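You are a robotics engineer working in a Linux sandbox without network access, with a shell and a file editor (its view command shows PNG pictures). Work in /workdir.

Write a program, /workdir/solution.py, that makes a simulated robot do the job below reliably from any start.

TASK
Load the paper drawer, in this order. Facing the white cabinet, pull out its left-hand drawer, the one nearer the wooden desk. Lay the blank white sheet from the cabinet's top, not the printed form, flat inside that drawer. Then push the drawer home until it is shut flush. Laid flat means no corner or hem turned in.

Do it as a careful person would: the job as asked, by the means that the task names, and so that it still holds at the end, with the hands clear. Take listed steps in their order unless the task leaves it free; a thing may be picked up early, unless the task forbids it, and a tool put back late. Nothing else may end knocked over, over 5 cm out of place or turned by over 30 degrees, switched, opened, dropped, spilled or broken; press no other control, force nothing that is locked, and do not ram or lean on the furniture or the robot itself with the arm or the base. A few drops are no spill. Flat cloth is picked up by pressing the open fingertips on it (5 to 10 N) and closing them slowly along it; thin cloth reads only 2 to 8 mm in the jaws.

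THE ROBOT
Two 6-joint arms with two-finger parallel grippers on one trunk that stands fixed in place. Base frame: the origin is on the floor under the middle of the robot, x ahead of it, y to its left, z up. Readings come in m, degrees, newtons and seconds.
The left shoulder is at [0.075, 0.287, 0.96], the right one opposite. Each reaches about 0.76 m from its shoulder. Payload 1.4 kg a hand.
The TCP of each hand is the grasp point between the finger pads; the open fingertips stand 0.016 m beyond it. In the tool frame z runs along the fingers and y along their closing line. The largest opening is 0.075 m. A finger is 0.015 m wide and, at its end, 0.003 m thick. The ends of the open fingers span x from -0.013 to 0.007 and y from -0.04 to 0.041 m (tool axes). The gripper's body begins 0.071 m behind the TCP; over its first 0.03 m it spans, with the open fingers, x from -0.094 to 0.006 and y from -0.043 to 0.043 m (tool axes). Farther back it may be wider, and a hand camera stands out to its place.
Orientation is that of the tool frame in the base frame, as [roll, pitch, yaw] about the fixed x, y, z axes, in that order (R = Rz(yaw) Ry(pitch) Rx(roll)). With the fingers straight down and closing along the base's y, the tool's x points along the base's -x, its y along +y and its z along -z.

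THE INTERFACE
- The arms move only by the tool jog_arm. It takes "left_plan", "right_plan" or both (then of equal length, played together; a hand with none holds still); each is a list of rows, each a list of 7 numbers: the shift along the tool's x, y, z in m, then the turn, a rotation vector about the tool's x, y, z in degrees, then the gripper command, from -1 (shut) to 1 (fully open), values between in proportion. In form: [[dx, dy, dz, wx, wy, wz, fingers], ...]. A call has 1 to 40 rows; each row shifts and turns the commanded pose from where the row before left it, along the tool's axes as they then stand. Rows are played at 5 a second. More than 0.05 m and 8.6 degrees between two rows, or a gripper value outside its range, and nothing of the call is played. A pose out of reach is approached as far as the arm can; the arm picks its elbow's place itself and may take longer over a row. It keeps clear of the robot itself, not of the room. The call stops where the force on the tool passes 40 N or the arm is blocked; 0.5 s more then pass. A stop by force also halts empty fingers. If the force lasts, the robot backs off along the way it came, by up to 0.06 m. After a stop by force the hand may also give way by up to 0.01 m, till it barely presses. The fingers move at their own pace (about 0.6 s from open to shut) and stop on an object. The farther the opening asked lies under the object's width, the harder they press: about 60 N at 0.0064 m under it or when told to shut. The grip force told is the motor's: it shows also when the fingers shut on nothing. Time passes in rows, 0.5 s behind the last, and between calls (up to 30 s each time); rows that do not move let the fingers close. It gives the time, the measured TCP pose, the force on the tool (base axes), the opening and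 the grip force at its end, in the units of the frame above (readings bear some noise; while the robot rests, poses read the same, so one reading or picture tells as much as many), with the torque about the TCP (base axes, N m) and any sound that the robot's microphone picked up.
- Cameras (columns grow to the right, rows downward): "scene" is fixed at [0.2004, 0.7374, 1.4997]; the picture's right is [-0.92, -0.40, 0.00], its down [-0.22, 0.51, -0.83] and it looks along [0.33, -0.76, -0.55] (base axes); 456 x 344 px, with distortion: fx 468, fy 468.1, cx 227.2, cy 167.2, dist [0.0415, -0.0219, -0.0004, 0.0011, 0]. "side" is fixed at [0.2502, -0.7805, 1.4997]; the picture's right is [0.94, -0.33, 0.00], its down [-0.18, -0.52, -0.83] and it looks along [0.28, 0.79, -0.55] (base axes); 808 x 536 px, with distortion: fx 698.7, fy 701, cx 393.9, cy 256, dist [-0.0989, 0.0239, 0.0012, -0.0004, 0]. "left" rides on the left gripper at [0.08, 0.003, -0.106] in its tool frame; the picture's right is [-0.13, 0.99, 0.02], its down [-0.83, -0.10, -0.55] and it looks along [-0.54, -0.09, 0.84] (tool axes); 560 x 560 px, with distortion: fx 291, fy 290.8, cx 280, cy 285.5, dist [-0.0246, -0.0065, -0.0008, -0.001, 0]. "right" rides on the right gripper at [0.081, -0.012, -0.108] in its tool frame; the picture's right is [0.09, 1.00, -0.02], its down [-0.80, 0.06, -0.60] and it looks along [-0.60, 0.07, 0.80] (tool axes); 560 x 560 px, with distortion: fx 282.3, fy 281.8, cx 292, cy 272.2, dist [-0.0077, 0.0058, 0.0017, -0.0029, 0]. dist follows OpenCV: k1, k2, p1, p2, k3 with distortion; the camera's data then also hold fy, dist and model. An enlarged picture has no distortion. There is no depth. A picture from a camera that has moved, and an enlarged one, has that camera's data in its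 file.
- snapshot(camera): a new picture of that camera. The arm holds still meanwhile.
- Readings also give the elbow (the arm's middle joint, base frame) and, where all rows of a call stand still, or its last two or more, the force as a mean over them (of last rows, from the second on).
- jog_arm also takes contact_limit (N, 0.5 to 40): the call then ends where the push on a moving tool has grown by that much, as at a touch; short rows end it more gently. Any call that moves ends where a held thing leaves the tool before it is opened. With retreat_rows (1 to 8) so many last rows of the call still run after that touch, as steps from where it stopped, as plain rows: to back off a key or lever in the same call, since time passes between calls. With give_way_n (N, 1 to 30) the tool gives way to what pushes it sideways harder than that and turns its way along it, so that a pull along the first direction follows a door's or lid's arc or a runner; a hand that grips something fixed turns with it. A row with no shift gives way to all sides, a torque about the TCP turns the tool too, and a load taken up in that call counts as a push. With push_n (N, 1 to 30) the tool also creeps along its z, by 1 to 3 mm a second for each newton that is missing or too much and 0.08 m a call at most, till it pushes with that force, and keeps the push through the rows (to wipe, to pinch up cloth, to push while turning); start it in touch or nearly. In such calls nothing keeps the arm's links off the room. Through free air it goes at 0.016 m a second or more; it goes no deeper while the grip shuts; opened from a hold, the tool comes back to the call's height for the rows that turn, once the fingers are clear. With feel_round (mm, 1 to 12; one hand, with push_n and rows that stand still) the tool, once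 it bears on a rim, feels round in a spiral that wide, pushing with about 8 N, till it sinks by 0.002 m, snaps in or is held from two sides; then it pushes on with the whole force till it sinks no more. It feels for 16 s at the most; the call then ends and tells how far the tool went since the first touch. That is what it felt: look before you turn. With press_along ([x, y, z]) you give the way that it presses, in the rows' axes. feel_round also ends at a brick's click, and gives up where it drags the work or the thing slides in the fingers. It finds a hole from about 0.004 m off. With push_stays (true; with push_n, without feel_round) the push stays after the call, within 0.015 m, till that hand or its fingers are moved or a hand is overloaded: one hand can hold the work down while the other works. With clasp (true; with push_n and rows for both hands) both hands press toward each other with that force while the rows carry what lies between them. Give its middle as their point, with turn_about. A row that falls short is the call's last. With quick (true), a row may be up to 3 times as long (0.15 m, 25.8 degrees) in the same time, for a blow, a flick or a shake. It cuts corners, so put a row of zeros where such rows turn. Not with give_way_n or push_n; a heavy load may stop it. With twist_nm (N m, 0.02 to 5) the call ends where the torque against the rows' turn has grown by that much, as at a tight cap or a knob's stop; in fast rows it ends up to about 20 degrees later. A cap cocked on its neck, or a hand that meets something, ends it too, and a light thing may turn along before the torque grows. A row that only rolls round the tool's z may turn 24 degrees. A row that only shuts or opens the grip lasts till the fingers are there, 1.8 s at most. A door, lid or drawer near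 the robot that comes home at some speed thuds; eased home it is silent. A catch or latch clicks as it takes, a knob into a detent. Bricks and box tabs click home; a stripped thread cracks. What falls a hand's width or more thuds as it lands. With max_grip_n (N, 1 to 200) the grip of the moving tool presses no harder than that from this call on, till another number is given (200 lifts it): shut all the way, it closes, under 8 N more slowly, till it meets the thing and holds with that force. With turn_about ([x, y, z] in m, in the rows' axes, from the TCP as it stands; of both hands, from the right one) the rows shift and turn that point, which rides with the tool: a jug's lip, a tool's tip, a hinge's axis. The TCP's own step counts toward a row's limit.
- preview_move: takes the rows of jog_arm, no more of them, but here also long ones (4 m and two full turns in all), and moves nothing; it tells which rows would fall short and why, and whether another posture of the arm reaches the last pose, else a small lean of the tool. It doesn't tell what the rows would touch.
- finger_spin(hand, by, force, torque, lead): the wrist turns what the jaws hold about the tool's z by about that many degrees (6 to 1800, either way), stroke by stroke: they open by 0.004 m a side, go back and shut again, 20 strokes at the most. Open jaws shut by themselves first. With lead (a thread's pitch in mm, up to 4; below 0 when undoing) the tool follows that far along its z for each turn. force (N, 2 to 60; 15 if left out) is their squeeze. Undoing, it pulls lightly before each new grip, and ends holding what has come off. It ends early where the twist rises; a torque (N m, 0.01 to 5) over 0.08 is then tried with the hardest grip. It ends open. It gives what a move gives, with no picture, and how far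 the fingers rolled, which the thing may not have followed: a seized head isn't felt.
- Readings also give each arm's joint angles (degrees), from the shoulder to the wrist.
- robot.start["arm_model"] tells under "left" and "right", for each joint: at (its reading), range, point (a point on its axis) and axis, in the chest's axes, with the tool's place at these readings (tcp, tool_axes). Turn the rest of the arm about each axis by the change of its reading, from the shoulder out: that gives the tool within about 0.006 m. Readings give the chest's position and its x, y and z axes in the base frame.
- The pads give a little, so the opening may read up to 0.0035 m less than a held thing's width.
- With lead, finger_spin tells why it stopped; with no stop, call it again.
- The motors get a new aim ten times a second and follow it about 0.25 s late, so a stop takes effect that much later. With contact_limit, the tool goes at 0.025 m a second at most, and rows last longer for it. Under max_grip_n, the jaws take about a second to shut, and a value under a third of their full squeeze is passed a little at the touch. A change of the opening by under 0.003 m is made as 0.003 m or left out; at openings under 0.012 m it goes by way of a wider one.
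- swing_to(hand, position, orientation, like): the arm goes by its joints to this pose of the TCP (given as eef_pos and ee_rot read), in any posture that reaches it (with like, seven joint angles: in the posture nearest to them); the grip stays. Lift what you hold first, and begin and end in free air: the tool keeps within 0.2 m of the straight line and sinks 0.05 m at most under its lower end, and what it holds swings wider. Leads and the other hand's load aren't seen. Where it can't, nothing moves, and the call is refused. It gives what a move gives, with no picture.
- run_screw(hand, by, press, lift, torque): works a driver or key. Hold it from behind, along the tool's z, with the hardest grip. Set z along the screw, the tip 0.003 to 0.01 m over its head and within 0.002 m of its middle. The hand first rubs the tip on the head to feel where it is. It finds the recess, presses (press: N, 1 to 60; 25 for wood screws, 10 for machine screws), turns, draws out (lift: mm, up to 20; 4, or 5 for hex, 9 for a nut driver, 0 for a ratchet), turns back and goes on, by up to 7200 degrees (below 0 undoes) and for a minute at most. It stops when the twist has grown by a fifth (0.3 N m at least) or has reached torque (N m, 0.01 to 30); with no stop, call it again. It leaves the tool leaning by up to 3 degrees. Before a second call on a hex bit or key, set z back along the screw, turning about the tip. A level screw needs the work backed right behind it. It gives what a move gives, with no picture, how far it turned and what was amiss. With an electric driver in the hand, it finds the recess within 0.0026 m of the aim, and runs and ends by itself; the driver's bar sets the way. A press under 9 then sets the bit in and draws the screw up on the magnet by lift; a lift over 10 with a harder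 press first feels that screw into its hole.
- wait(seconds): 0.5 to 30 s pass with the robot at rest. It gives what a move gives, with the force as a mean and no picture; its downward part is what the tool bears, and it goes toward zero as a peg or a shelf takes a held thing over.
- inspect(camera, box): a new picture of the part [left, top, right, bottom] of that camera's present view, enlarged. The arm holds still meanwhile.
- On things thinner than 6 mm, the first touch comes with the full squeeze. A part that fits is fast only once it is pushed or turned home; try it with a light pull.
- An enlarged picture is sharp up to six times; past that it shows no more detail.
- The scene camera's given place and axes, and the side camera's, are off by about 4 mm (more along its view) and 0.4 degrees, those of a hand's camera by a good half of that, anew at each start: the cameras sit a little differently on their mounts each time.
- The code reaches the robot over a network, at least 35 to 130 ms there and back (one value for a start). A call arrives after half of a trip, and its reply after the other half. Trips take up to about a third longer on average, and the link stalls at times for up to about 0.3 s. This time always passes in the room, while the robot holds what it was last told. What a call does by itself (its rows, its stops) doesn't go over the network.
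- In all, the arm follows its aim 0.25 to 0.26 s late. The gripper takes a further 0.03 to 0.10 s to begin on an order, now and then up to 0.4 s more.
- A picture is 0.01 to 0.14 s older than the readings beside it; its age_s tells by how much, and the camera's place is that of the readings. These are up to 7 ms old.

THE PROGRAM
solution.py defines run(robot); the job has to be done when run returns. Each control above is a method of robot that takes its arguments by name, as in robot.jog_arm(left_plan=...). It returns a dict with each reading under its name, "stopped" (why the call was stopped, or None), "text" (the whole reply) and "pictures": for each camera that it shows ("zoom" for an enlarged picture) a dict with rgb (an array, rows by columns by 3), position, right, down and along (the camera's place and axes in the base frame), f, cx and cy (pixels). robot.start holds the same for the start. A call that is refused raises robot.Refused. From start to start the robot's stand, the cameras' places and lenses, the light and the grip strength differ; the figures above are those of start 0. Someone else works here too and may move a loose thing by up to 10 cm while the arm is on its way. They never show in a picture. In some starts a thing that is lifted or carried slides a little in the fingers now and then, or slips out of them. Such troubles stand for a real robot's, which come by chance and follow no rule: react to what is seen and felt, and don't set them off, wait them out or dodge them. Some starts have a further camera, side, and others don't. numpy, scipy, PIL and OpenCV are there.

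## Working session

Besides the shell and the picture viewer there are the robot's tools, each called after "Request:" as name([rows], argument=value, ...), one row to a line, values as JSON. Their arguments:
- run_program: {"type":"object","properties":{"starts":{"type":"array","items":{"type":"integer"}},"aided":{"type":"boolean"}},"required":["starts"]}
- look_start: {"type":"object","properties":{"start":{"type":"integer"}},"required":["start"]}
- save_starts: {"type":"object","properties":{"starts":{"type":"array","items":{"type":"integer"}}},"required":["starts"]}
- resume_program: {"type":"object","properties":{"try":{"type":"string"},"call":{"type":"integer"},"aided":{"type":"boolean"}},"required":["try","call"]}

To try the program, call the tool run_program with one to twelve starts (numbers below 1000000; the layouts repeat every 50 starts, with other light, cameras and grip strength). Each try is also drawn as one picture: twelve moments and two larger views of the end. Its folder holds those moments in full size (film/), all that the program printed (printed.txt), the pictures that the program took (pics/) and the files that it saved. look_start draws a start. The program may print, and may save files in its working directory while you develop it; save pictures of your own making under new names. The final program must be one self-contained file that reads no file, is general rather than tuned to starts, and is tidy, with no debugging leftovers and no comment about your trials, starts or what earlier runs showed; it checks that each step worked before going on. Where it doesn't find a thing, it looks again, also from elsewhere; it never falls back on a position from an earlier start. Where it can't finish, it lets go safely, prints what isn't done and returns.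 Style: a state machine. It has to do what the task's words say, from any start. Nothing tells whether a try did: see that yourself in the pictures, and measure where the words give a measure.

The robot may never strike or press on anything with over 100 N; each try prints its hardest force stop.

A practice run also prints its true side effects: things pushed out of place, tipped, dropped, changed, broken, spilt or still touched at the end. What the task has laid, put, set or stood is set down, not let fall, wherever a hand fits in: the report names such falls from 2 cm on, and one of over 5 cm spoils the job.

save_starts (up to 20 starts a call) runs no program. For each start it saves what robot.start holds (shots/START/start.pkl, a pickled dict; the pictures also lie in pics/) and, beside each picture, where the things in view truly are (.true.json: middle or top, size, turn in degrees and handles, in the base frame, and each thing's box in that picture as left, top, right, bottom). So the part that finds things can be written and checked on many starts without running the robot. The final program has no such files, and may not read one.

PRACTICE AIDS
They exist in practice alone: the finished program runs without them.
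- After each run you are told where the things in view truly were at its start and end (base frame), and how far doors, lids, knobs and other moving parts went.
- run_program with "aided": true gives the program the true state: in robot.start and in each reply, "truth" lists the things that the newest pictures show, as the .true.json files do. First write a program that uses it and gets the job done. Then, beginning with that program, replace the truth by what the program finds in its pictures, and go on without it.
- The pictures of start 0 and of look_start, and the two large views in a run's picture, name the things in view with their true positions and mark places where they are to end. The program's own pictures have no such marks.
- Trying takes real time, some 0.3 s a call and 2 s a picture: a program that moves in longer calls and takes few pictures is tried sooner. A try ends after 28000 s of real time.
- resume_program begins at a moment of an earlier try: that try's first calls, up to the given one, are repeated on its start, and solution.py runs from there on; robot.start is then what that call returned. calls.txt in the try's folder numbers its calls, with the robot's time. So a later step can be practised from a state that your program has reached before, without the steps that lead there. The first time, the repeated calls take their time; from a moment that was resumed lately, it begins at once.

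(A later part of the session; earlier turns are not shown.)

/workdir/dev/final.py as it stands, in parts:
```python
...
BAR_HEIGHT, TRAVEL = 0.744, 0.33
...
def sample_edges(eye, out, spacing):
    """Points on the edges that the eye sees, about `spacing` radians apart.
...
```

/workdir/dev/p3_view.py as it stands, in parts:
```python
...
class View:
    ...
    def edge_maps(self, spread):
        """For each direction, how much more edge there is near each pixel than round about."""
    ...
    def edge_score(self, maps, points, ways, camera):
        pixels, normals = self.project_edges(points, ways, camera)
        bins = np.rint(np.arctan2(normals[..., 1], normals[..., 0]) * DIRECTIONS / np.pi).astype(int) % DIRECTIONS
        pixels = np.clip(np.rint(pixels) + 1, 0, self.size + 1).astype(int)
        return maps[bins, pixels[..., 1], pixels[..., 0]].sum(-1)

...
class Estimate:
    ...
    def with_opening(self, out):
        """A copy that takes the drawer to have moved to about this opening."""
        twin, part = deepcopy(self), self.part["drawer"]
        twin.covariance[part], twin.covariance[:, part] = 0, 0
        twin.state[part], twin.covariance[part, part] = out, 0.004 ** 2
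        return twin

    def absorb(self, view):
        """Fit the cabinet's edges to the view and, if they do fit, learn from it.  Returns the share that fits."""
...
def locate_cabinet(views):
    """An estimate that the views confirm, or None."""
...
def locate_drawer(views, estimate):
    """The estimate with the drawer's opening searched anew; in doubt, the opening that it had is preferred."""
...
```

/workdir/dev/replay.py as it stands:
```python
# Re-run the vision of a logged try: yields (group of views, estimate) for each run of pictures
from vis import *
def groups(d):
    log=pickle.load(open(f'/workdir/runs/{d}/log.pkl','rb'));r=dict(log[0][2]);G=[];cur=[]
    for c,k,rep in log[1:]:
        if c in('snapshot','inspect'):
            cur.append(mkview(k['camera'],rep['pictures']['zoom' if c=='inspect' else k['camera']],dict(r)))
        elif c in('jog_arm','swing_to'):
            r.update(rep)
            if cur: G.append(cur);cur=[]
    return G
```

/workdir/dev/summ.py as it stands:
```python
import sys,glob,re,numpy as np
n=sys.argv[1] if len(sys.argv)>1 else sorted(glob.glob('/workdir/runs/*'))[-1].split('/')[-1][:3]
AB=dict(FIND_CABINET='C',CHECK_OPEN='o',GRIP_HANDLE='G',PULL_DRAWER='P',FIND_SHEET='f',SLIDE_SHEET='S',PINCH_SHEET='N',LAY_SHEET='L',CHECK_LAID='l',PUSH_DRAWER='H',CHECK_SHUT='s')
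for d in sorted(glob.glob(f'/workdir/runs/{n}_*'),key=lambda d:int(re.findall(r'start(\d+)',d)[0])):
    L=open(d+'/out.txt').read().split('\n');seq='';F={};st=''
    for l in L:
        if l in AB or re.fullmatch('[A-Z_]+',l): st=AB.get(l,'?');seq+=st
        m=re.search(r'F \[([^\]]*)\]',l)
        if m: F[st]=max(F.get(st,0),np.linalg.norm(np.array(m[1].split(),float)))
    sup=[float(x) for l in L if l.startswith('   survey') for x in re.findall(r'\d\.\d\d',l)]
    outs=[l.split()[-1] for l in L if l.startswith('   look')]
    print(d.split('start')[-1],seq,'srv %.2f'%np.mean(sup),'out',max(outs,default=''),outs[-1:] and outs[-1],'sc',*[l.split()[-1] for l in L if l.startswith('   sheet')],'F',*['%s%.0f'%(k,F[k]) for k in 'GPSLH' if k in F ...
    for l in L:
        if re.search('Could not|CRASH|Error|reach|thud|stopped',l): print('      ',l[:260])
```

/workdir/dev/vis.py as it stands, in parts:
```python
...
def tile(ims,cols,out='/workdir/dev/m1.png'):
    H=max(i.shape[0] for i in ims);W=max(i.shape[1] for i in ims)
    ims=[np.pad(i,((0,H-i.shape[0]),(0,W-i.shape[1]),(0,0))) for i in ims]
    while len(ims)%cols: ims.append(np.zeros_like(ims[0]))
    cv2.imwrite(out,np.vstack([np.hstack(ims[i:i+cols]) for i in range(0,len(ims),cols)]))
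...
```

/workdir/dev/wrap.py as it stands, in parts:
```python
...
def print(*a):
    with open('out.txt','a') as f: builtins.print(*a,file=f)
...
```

```bash
cd /workdir/dev && python3 summ.py 017; for s in 59 82 58; do sed -n '/LAY_SHEET/,$p' ../runs/017_start$s/out.txt | cut -c1-150; done; sed -n '/FIND_SHEET/,/PUSH/p' ../runs/017_start15/out.txt | cut -c1-150
```

```text
4 CoGPofSfNLlHs srv 0.82 out 0.2728 0.0005 sc 1.47 1.53 1.37 1.24 F G6 P21 S8 L10 H12 Done: th cpu 73
5 CoGPofSfNLlHs srv 0.78 out 0.2653 0.0000 sc 1.39 1.42 1.21 1.23 F G6 P16 S7 L8 H16 Done: th cpu 71
10 CoGPofSfNLlHs srv 0.78 out 0.2623 0.0008 sc 1.43 1.45 1.31 1.38 F G7 P17 S5 L5 H12 Done: th cpu 73
11 CoGPofSfNLlHs srv 0.84 out 0.2717 0.0003 sc 1.32 1.30 1.21 1.27 F G6 P18 S7 L5 H12 Done: th cpu 69
12 CoGPofSfNLlHs srv 0.82 out 0.2868 0.0001 sc 1.30 1.39 1.24 1.26 F G8 P18 S7 L7 H14 Done: th cpu 75
15 CoGPofSfNLlHs srv 0.81 out 0.2694 -0.0001 sc 1.16 1.22 1.10 1.25 F G7 P18 S6 L6 H11 Done: th cpu 73
18 CoGPofSfNLlHs srv 0.80 out 0.2634 0.0001 sc 1.45 1.49 1.38 1.44 F G8 P13 S6 L5 H14 Done: th cpu 67
35 CoGPofSfNLlHs srv 0.78 out 0.2543 -0.0001 sc 1.17 1.33 1.14 1.28 F G5 P16 S5 L8 H15 Done: th cpu 73
56 CoGPofSfNLlHs srv 0.85 out 0.2840 -0.0003 sc 1.40 1.47 1.27 1.19 F G9 P20 S14 L11 H18 Done: th cpu 71
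58 CoGPofSfNLlHs srv 0.80 out 0.2818 0.0009 sc 1.19 1.26 1.05 0.87 F G8 P21 S7 L10 H18 Done: th cpu 74
59 CoGPofSfNLlHsHsHs srv 0.85 out 0.2889 0.0053 sc 1.16 1.28 1.14 1.08 F G10 P14 S7 L7 H23 Not done cpu 94
          200.3 l [0.013 0.002 0.057] tilt 68 q [ 42.  74.  61. -23.  96. -88.] F [-4. -0.  1.] 0.0 stopped in row 3 (left hand): the force on the tool passed its limit at 40 N (the readings are from after the stop); the commanded pose is now the measured one ['stops
       Could not push the drawer home: stopped in row 3 (left hand): the force on the tool passed its limit at 40 N (the readings are from after the stop); the commanded pose is now the measured one.
          226.4 l [0.015 0.003 0.06 ] tilt 69 q [ 41.  74.  61. -23.  95. -88.] F [ 3. -0. -1.] 0.0 stopped in row 3 (left hand): the force on the tool passed its limit at 40 N (the readings are from after the stop); the commanded pose is now the measured one ['stops
       Could not push the drawer home: stopped in row 3 (left hand): the force on the tool passed its limit at 40 N (the readings are from after the stop); the commanded pose is now the measured one.
82 CoGPofSfNLlHs srv 0.74 out 0.2829 0.0001 sc 0.90 0.98 0.93 1.03 F G15 P18 S6 L9 H16 Done: th cpu 73
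          173.0 l [ 0.016 -0.001  0.039] tilt 65 q [ 44.  77.  60. -20.  97. -89.] F [-4. -1.  1.] 0.0 stopped in row 3 (left hand): the force on the tool passed its limit at 40 N (the readings are from after the stop); the commanded pose is now the measured one ['st
       Could not push the drawer home: stopped in row 3 (left hand): the force on the tool passed its limit at 40 N (the readings are from after the stop); the commanded pose is now the measured one.
LAY_SHEET
   136.5 l [-0.172 -0.001  0.149] tilt 56 q [ 39.  25. 120. -19.  87. -90.] F [ 3. -0. -2.] 0.0017  
   142.3 l [-0.125  0.001 -0.029] tilt 17 q [ 40.  69.  59.  36.  89. -91.] F [-7. -0.  2.] 0.0017  
   144.3 l [-0.124  0.001 -0.028] tilt 17 q [ 40.  69.  58.  36.  89. -90.] F [-4. -1.  0.] 0.0205  
   146.1 l [-0.16   0.    -0.031] tilt 4 q [ 40.  74.  46.  57.  89. -91.] F [-0.  0.  0.] 0.0205  
   149.1 l [-0.16   0.001  0.17 ] tilt 21 q [ 40.  42.  65.  53.  89. -91.] F [-1. -0. -4.] 0.0205  
CHECK_LAID
   152.7 l [-0.281 -0.02   0.375] tilt 32 q [36. 23. 45. 82. 90. -0.] F [ 1. -1. -2.] 0.0205  
   look right 0.82 left 0.76 side 0.79 scene 0.77 out 0.2889
   sheet [-0.031  0.006 -0.058] yaw 0.0 score 1.08
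PUSH_DRAWER
   160.5 l [-0.291 -0.001  0.167] tilt 18 q [ 39.  15. 105.  44.  89. -91.] F [5. 1. 1.] 0.0  
   162.4 l [-0.287  0.     0.068] tilt 19 q [ 39.  24. 117.  21.  89. -91.] F [-0. -0.  2.] 0.0  
   169.6 l [-0.008  0.001  0.035] tilt 66 q [ 41.  72.  70. -28.  92. -88.] F [-16.  -0.   5.] 0.0  
   170.8 l [-0.003  0.002  0.035] tilt 66 q [ 41.  73.  68. -26.  92. -88.] F [-12.  -1.   3.] 0.0  
   172.0 l [0.003 0.002 0.035] tilt 66 q [ 41.  74.  66. -25.  92. -88.] F [-11.  -0.   2.] 0.0  
   173.2 l [0.008 0.002 0.035] tilt 66 q [ 41.  76.  63. -24.  92. -88.] F [-10.  -1.   2.] 0.0  
   174.4 l [0.015 0.002 0.041] tilt 67 q [ 41.  76.  60. -23.  92. -88.] F [-8. -0.  3.] 0.0  ['heard: click']
   175.6 l [0.017 0.003 0.041] tilt 66 q [ 41.  77.  58. -20.  93. -88.] F [-22.  -1.   7.] 0.0  
   177.1 l [-0.046 -0.003  0.044] tilt 65 q [ 41.  63.  86. -34.  91. -88.] F [ 7. -1. -5.] 0.0  
CHECK_SHUT
   178.9 l [-0.087 -0.002  0.177] tilt 60 q [ 40.  37.  97. -13.  88. -90.] F [ 4. -0. -1.] 0.0  
   look right 0.88 left 0.87 side 0.96 scene 0.72 out 0.0054
PUSH_DRAWER
   191.1 l [-0.02  -0.     0.175] tilt 70 q [ 40.  51.  81. -20.  88. -89.] F [-12.  -1.   1.] 0.0  
   193.1 l [-0.018 -0.     0.056] tilt 70 q [ 40.  68.  78. -35.  91. -88.] F [-5.  1.  2.] 0.0  
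   195.4 l [0.005 0.001 0.061] tilt 71 q [ 40.  72.  69. -31.  91. -88.] F [-7. -1.  3.] 0.0  
   196.6 l [0.01  0.001 0.062] tilt 71 q [ 40.  73.  66. -29.  91. -88.] F [-6.  0.  4.] 0.0  
   197.8 l [0.016 0.001 0.063] tilt 71 q [ 40.  74.  64. -28.  91. -88.] F [-7. -0.  3.] 0.0  
   199.0 l [0.016 0.002 0.063] tilt 70 q [ 41.  74.  63. -26.  92. -88.] F [-19.  -2.   6.] 0.0  
   200.3 l [0.013 0.002 0.057] tilt 68 q [ 42.  74.  61. -23.  96. -88.] F [-4. -0.  1.] 0.0 stopped in row 3 (left hand): the force on the tool passe
Could not push the drawer home: stopped in row 3 (left hand): the force on the tool passed its limit at 40 N (the readings are from after the stop); t
   201.0 l [0.015 0.    0.06 ] tilt 69 q [ 41.  74.  61. -23.  95. -88.] F [-2. -0.  0.] 0.0  ['stops so far: 1, the hardest at 40 N']
   203.6 l [-0.031  0.001  0.197] tilt 68 q [ 41.  47.  81. -16.  95. -88.] F [-0.  0. -3.] 0.0  ['stops so far: 1, the hardest at 40 N']
CHECK_SHUT
   205.2 l [-0.088  0.002  0.177] tilt 61 q [ 39.  36.  98. -15.  86. -90.] F [ 5. -1. -2.] 0.0  ['stops so far: 1, the hardest at 40 N']
   206.0 l [-0.092  0.001  0.17 ] tilt 59 q [ 39.  36.  98. -13.  87. -90.] F [-3. -0. -3.] 0.0  ['stops so far: 1, the hardest at 40 N']
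   look right 0.88 left 0.88 side 0.96 scene 0.71 out 0.0053
PUSH_DRAWER
   217.4 l [-0.02  -0.     0.174] tilt 69 q [ 40.  51.  81. -20.  88. -89.] F [-6. -0.  1.] 0.0  ['stops so far: 1, the hardest at 40 N']
   219.4 l [-0.02  -0.     0.056] tilt 69 q [ 40.  67.  79. -35.  91. -88.] F [-5.  0.  2.] 0.0  ['stops so far: 1, the hardest at 40 N']
   221.8 l [0.004 0.    0.061] tilt 71 q [ 40.  72.  69. -31.  91. -88.] F [-8. -0.  3.] 0.0  ['stops so far: 1, the hardest at 40 N']
   222.9 l [0.009 0.001 0.061] tilt 71 q [ 40.  73.  67. -29.  91. -88.] F [-7. -0.  2.] 0.0  ['stops so far: 1, the hardest at 40 N']
   224.1 l [0.013 0.    0.061] tilt 71 q [ 40.  74.  65. -28.  91. -88.] F [-7.  0.  3.] 0.0  ['stops so far: 1, the hardest at 40 N']
   225.3 l [0.016 0.001 0.06 ] tilt 70 q [ 41.  74.  63. -26.  92. -88.] F [-18.  -0.   5.] 0.0  ['stops so far: 1, the hardest at 40 N']
   226.4 l [0.015 0.003 0.06 ] tilt 69 q [ 41.  74.  61. -23.  95. -88.] F [ 3. -0. -1.] 0.0 stopped in row 3 (left hand): the force on the tool passe
Could not push the drawer home: stopped in row 3 (left hand): the force on the tool passed its limit at 40 N (the readings are from after the stop); t
   227.2 l [0.015 0.003 0.06 ] tilt 69 q [ 41.  75.  61. -23.  95. -88.] F [ 0. -1.  1.] 0.0  ['stops so far: 2, the hardest at 40 N']
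   229.8 l [-0.027  0.001  0.193] tilt 68 q [ 41.  48.  80. -15.  93. -88.] F [ 1. -0. -4.] 0.0  ['stops so far: 2, the hardest at 40 N']
CHECK_SHUT
   231.3 l [-0.087  0.     0.173] tilt 60 q [ 39.  37.  97. -13.  86. -90.] F [ 9. -2. -3.] 0.0  ['stops so far: 2, the hardest at 40 N']
   232.1 l [-0.09   0.001  0.171] tilt 59 q [ 39.  37.  97. -13.  87. -90.] F [ 1.  0. -2.] 0.0  ['stops so far: 2, the hardest at 40 N']
   look right 0.89 left 0.88 side 0.96 scene 0.72 out 0.0053
   246.1 l [-0.509  0.165  0.352] tilt 40 q [ -9. -20. 100.  62.  80. -46.] F [0. 2. 3.] 0.0  ['stops so far: 2, the hardest at 40 N']
Not done: could not push the drawer home, nor do what comes after it.
cpu 94
LAY_SHEET
   133.9 l [-0.174  0.002  0.149] tilt 55 q [ 46.  25. 121. -20.  95. -87.] F [ 3.  1. -1.] 0.0017  
   139.7 l [-0.12  -0.002 -0.028] tilt 17 q [ 44.  70.  58.  36.  91. -86.] F [-8. -1.  3.] 0.0013  
   141.7 l [-0.119 -0.003 -0.028] tilt 17 q [ 44.  70.  58.  35.  91. -86.] F [ 4. -1. -0.] 0.0205  
   143.4 l [-0.156  0.    -0.029] tilt 4 q [ 44.  75.  47.  56.  90. -86.] F [ 1. -1.  0.] 0.0205  
   146.4 l [-0.155  0.002  0.172] tilt 21 q [ 44.  42.  66.  52.  91. -86.] F [7. 1. 0.] 0.0205  
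CHECK_LAID
   150.2 l [-0.272  0.005  0.385] tilt 31 q [39. 23. 44. 82. 90. -0.] F [-5. -1. -6.] 0.0205  
   look right 0.73 left 0.72 side 0.58 scene 0.85 out 0.2829
   sheet [-0.013  0.002 -0.058] yaw 0.0 score 1.03
PUSH_DRAWER
   157.5 l [-0.285  0.002  0.168] tilt 17 q [ 46.  16. 106.  43.  92. -84.] F [ 2. -0.  0.] 0.0  
   159.4 l [-0.284  0.001  0.067] tilt 19 q [ 46.  26. 118.  19.  92. -83.] F [0. 1. 2.] 0.0  
   166.0 l [-0.006  0.     0.042] tilt 67 q [ 44.  72.  73. -31.  95. -89.] F [-12.   1.   4.] 0.0  
   167.2 l [-0.001  0.     0.042] tilt 67 q [ 44.  73.  71. -30.  95. -89.] F [-12.   0.   3.] 0.0  
   168.3 l [0.003 0.001 0.043] tilt 67 q [ 44.  74.  69. -29.  95. -89.] F [-11.  -0.   3.] 0.0  
   169.5 l [0.009 0.    0.043] tilt 67 q [ 44.  75.  66. -27.  95. -89.] F [-10.  -0.   3.] 0.0  
   170.7 l [0.015 0.    0.043] tilt 68 q [ 44.  76.  64. -26.  94. -89.] F [-4.  1.  1.] 0.0  
   171.8 l [0.019 0.    0.044] tilt 67 q [ 44.  77.  61. -25.  94. -89.] F [-16.   0.   4.] 0.0  ['heard: click']
   173.0 l [ 0.016 -0.001  0.039] tilt 65 q [ 44.  77.  60. -20.  97. -89.] F [-4. -1.  1.] 0.0 stopped in row 3 (left hand): the force on the tool pa
Could not push the drawer home: stopped in row 3 (left hand): the force on the tool passed its limit at 40 N (the readings are from after the stop); t
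   173.8 l [ 0.016 -0.001  0.039] tilt 65 q [ 44.  77.  60. -20.  97. -89.] F [-2. -0.  0.] 0.0  ['stops so far: 1, the hardest at 40 N']
   176.5 l [-0.025  0.002  0.201] tilt 65 q [ 44.  47.  79. -10.  97. -89.] F [ 1.  0. -4.] 0.0  ['stops so far: 1, the hardest at 40 N']
CHECK_SHUT
   178.1 l [-0.087  0.002  0.177] tilt 52 q [ 44.  38.  90.   2.  93. -88.] F [ 6. -2. -1.] 0.0  ['stops so far: 1, the hardest at 40 N']
   178.8 l [-0.091  0.001  0.174] tilt 49 q [ 44.  38.  89.   5.  94. -88.] F [ 0.  1. -3.] 0.0  ['stops so far: 1, the hardest at 40 N']
   look right 0.83 left 0.77 side 0.55 scene 0.82 out 0.0001
   193.6 l [-0.486  0.219  0.361] tilt 40 q [ -8. -20. 100.  62.  80. -45.] F [1. 0. 1.] 0.0  ['stops so far: 1, the hardest at 40 N']
Done: the blank sheet lies flat in the left drawer, and the drawer is shut.
cpu 73
LAY_SHEET
   133.4 l [-0.172  0.003  0.15 ] tilt 56 q [ 45.  20. 130. -30.  94. -84.] F [ 3.  1. -2.] 0.0014  
   139.6 l [-0.118 -0.    -0.031] tilt 17 q [ 44.  62.  74.  22.  91. -83.] F [-9.  1.  3.] 0.0014  
   141.2 l [-0.118 -0.    -0.031] tilt 17 q [ 44.  62.  74.  22.  91. -83.] F [-4.  0.  2.] 0.0204  
   142.9 l [-0.155  0.    -0.032] tilt 4 q [ 44.  66.  66.  41.  90. -83.] F [-7.  1.  1.] 0.0204  
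   145.9 l [-0.155  0.003  0.171] tilt 21 q [ 44.  33.  81.  42.  91. -83.] F [-3. -0. -2.] 0.0204  
CHECK_LAID
   149.2 l [-0.256  0.002  0.377] tilt 27 q [39. 22. 46. 82. 90. -0.] F [ 6. -1.  5.] 0.0204  
   look right 0.69 left 0.70 side 0.78 scene 0.73 out 0.2816
   sheet [-0.032  0.009 -0.058] yaw 2.4 score 0.87
PUSH_DRAWER
   156.4 l [-0.284  0.001  0.167] tilt 17 q [ 46.   8. 115.  36.  92. -81.] F [ 4. -0.  0.] 0.0  
   158.4 l [-0.282 -0.     0.066] tilt 19 q [ 46.  20. 127.  11.  92. -81.] F [-0.  0.  2.] 0.0  
   164.3 l [-0.011  0.004  0.034] tilt 66 q [ 44.  66.  86. -43.  96. -85.] F [-10.   0.   3.] 0.0  
   165.5 l [-0.005  0.004  0.034] tilt 66 q [ 44.  67.  84. -42.  96. -85.] F [-12.   1.   4.] 0.0  
   166.7 l [0.008 0.002 0.048] tilt 69 q [ 44.  68.  81. -42.  95. -85.] F [-3. -0.  2.] 0.0  ['heard: click']
   167.8 l [0.01  0.002 0.049] tilt 69 q [ 44.  68.  81. -42.  95. -85.] F [-17.  -0.   6.] 0.0  
   169.5 l [-0.048  0.003  0.044] tilt 65 q [ 44.  59. 100. -48.  95. -85.] F [ 8. -1. -5.] 0.0  
CHECK_SHUT
   172.4 l [-0.092  0.002  0.169] tilt 39 q [ 44.  34.  88.  14.  93. -84.] F [ 1.  1. -2.] 0.0  
   look right 0.76 left 0.76 side 0.93 scene 0.64 out 0.0009
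   184.3 l [-0.091  0.002  0.169] tilt 40 q [ 44.  34.  88.  14.  93. -84.] F [-4.  1. -1.] 0.0  
   185.8 l [-0.124  0.004  0.212] tilt 38 q [ 44.  25.  91.  22.  93. -84.] F [ 0.  1. -2.] 0.0  
   190.2 l [-0.472  0.199  0.352] tilt 36 q [ -8. -20. 100.  62.  80. -46.] F [ 1. -2. -1.] 0.0  
Done: the blank sheet lies flat in the left drawer, and the drawer is shut.
cpu 74
FIND_SHEET
   85.8 l [-0.141  0.115  0.372] tilt 27 q [29. 21. 47. 81. 90. -1.] F [-0.  1. -2.] 0.0276  
   look right 0.78 left 0.92 side 0.83 scene 0.71 out 0.2694
   sheet [0.167 0.004 0.113] yaw 3.6 score 1.16
SLIDE_SHEET
   93.9 l [0.131 0.01  0.211] tilt 58 q [ 33.  53.  57.   9.  96. -90.] F [-3.  2.  1.] 0.0  
   97.1 l [0.137 0.006 0.124] tilt 58 q [ 33.  62.  62.  -5.  96. -90.] F [-2.  2.  2.] 0.0  
   99.9 l [0.064 0.001 0.125] tilt 61 q [ 38.  48.  91. -23. 101. -88.] F [ 5. -3.  1.] 0.0  
   101.9 l [0.048 0.008 0.181] tilt 55 q [ 38.  39.  87.  -4. 100. -88.] F [ 4. -1. -3.] 0.0  
FIND_SHEET
   105.5 l [-0.141  0.113  0.369] tilt 27 q [29. 21. 48. 80. 90. -0.] F [ 0. -0. -0.] 0.0  
   look right 0.66 left 0.78 side 0.67 scene 0.57 out 0.2693
   sheet [0.085 0.003 0.113] yaw 2.4 score 1.22
PINCH_SHEET
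   114.4 l [-0.073 -0.004  0.189] tilt 73 q [ 56.  34. 109. -29. 142. -70.] F [1. 0. 2.] 0.0444  
   117.6 l [-0.006 -0.002  0.125] tilt 79 q [ 50.  54.  99. -50. 139. -80.] F [-3.  3.  3.] 0.0444  
   118.8 l [-0.005 -0.     0.113] tilt 79 q [ 50.  55.  98. -51. 138. -80.] F [-4.  3.  3.] 0.0444  
   look right 0.76 left 0.72 side 0.69 scene 0.61 out 0.2694
   sheet [0.085 0.003 0.113] yaw 2.4 score 1.10
   124.6 l [-0.004 -0.001  0.111] tilt 79 q [ 50.  56.  98. -51. 138. -80.] F [-3.  1.  1.] 0.0014  
LAY_SHEET
   129.4 l [-0.174  0.003  0.144] tilt 56 q [ 65.  24. 117.  -0. 138. -48.] F [-0.  1. -2.] 0.0014  
   135.6 l [-0.106 -0.001 -0.032] tilt 18 q [ 48.  60.  79.  24. 104. -50.] F [-4.  4.  1.] 0.0014  
   137.1 l [-0.106 -0.001 -0.031] tilt 18 q [ 48.  60.  79.  25. 104. -50.] F [-4.  3.  3.] 0.0204  
   138.9 l [-0.141 -0.001 -0.034] tilt 4 q [ 48.  62.  73.  38.  95. -50.] F [-4.  4.  3.] 0.0204  
   141.9 l [-0.14   0.004  0.171] tilt 21 q [ 52.  34.  78.  50. 108. -47.] F [-1.  2. -4.] 0.0204  
CHECK_LAID
   144.3 l [-0.162  0.072  0.37 ] tilt 27 q [36. 22. 46. 81. 90. -1.] F [-1.  0. -2.] 0.0204  
   look right 0.75 left 0.89 side 0.82 scene 0.69 out 0.2693
   sheet [-0.046  0.016 -0.058] yaw 2.4 score 1.25
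PUSH_DRAWER
```

```bash
cd /workdir/dev && cat > t20.py <<'EOF'
from replay import *
d='017_start59';G=groups(d);E=locate_cabinet(G[0]);print([len(g) for g in G])
for i,g in enumerate(G[1:11],1):
    if i in(1,4): E=locate_drawer(g,E)
    for v in g:E.absorb(v)
    print(i,E.out)
g=G[11];ims=[]
for o in (0,.004,.008,.012,.016):
    F=E.with_opening(o);r=[]
    for v in g: r+=[F.absorb(v),F.out*1000]
    print(o,np.array(r))
openings, scores = np.arange(0, TRAVEL + 0.004, 0.004), 0
for view in g:
    maps, camera = view.edge_maps(0.005 * view.focal[0]), E.camera(view)
    scores += np.array([view.edge_score(maps, *sample_edges(camera[:3, 3], out, 0.015)[:2], camera) for out in openings])
print(scores.round()[:12])
for d in('017_start15','017_start58'):
    for v in groups(d)[10][:3]: ims.append(cv2.resize((v.rgb*1.3).clip(0,255).astype(np.uint8)[...,::-1],None,fx=520/v.size[0],fy=520/v.size[0]))
tile(ims,3)
EOF
python3 t20.py
```

```text
[4, 4, 1, 1, 4, 4, 1, 4, 4, 4, 4, 4, 4]
1 0.00017695396963647158
2 0.00012929299009756045
3 6.793957577630162e-05
4 0.2889113025124401
5 0.28886468374879387
6 0.28883331371105636
7 0.2888080600505571
8 0.28884425093710236
9 0.28892556004402675
10 0.28893244914225563
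0 [0.868 0.729 0.887 0.632 0.949 0.313 0.706 0.263]
0.004 [0.886 1.356 0.884 1.121 0.926 1.564 0.699 1.331]
0.008 [0.858 5.034 0.882 5.016 0.956 4.932 0.71  4.916]
0.012 [0.882 5.912 0.879 5.626 0.954 5.385 0.71  5.324]
0.016 [0.854 6.77  0.877 6.305 0.945 5.908 0.715 5.764]
[229. 223. 193. 191. 168. 177. 182. 166. 158. 165. 170. 172.]
```

View /workdir/dev/m1.png

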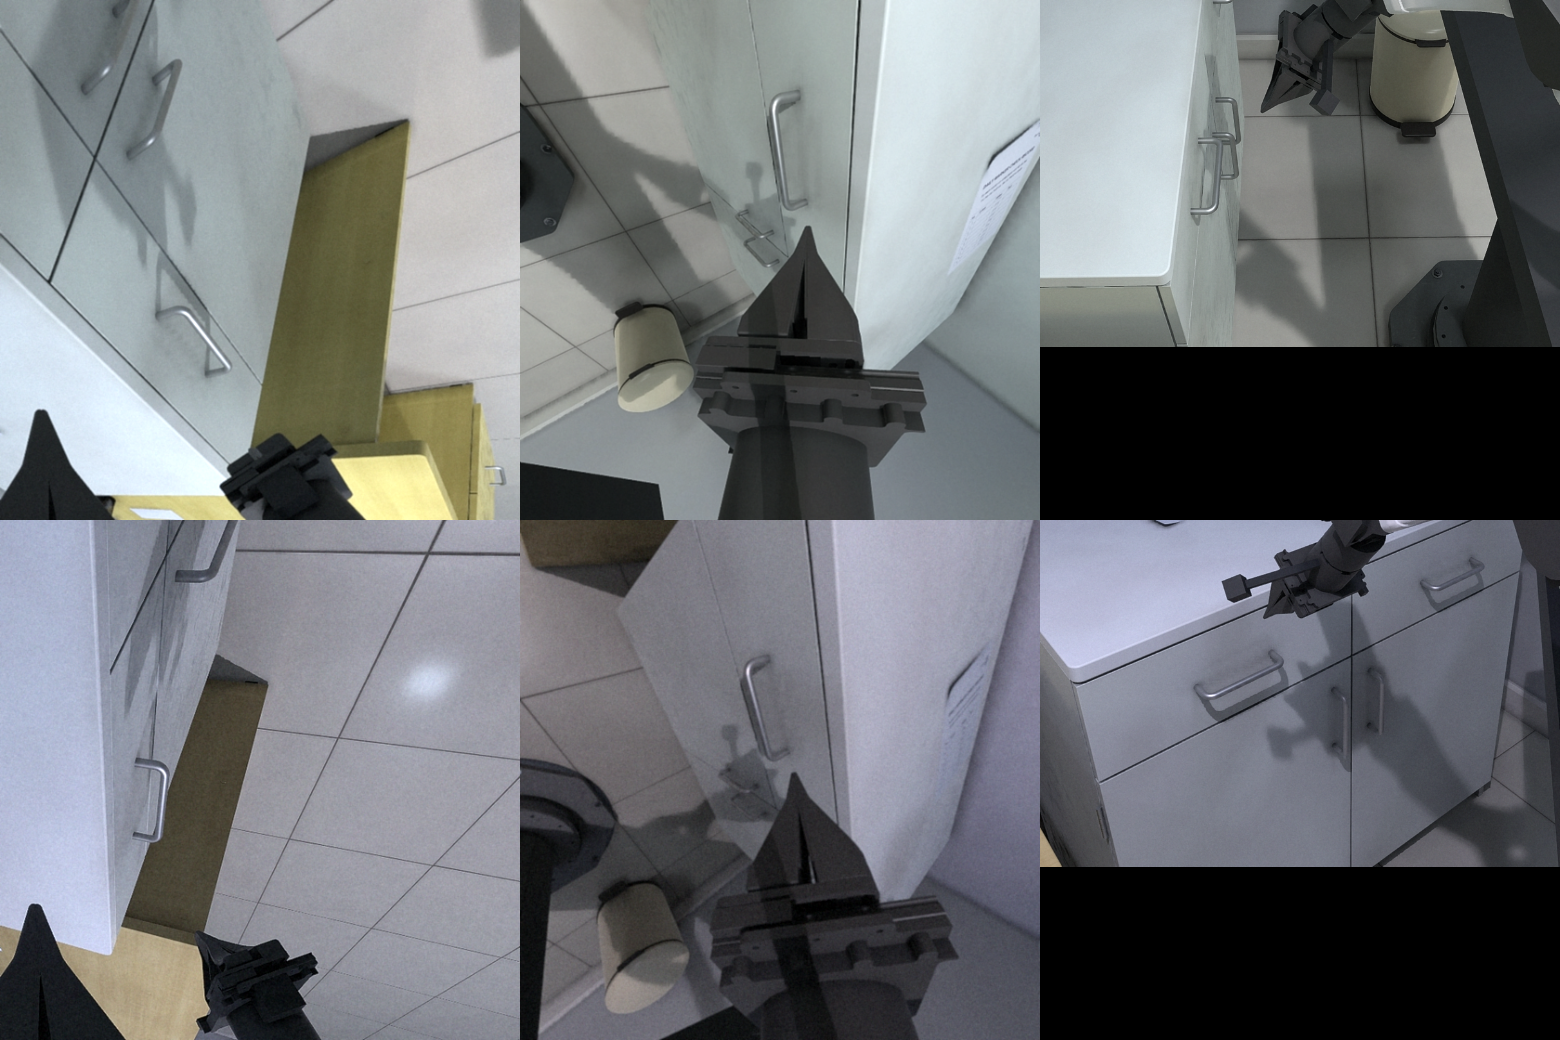

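```bash
cd /workdir/dev && cat > t21.py <<'EOF'
from replay import *
ims=[]
for d in sys.argv[2:]:
    for v in groups(d)[int(sys.argv[1])][:3]: ims.append(cv2.resize((v.rgb*1.3).clip(0,255).astype(np.uint8)[...,::-1],None,fx=460/v.size.max(),fy=460/v.size.max()))
tile(ims,3)
EOF
python3 t21.py 9 017_start15 017_start58; sed -n '/PINCH/,/CHECK_LAID/p' ../runs/015_start7/out.txt | cut -c1-170
```

```text
PINCH_SHEET
   83.2 l [-0.08  -0.002  0.188] tilt 72 q [ 58.  26. 116. -16. 151. -54.] F [ 0. -4.  1.] 0.0451  
   86.4 l [-0.016  0.001  0.123] tilt 79 q [ 50.  45. 114. -51. 148. -71.] F [-2.  2.  2.] 0.0451  
   87.6 l [-0.013 -0.001  0.113] tilt 78 q [ 50.  47. 113. -51. 148. -71.] F [-2.  2.  2.] 0.0451  
   look right 0.77 left 0.63 scene 0.66 out 0.2549
   sheet [0.075 0.003 0.113] yaw 2.4 score 0.95
   92.7 l [-0.012 -0.001  0.113] tilt 78 q [ 50.  47. 113. -51. 148. -71.] F [-2.  2.  1.] 0.0014  
   TRUE [[-0.02, -0.15, 0.114], [0.19, -0.14, 0.112], [0.176, 0.157, 0.112], [-0.034, 0.146, 0.113]] 1.0 0.2546
LAY_SHEET
   97.3 l [-0.173  0.004  0.145] tilt 55 q [ 68.  22. 116.  18. 144. -27.] F [ 0.  0. -3.] 0.0014  
   TRUE [[-0.222, -0.121, 0.104], [-0.086, -0.095, -0.053], [-0.095, 0.13, -0.046], [-0.231, 0.136, 0.114]] 0.57 0.2546
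   104.0 l [-0.085  0.001 -0.032] tilt 17 q [ 45.  53.  91.  22. 104. -40.] F [-4.  4.  2.] 0.0014  
   TRUE [[-0.097, -0.144, -0.022], [0.099, -0.141, -0.059], [0.093, 0.156, -0.059], [-0.104, 0.151, -0.017]] 0.93 0.2546
   110.6 l [-0.084 -0.001 -0.031] tilt 17 q [ 45.  53.  91.  22. 104. -40.] F [ 1. -1. -1.] 0.0203  
   TRUE [[-0.092, -0.146, -0.031], [0.113, -0.139, -0.059], [0.102, 0.158, -0.059], [-0.102, 0.15, -0.027]] 0.99 0.2546
   112.4 l [-0.121  0.001 -0.034] tilt 3 q [ 45.  55.  86.  34.  94. -39.] F [-4.  5.  2.] 0.0203  
   TRUE [[-0.097, -0.145, -0.055], [0.113, -0.139, -0.059], [0.104, 0.158, -0.059], [-0.106, 0.152, -0.055]] 1.0 0.2546
   115.5 l [-0.117  0.004  0.173] tilt 21 q [ 50.  28.  84.  53. 109. -36.] F [ 1.  1. -2.] 0.0203  
CHECK_LAID
```

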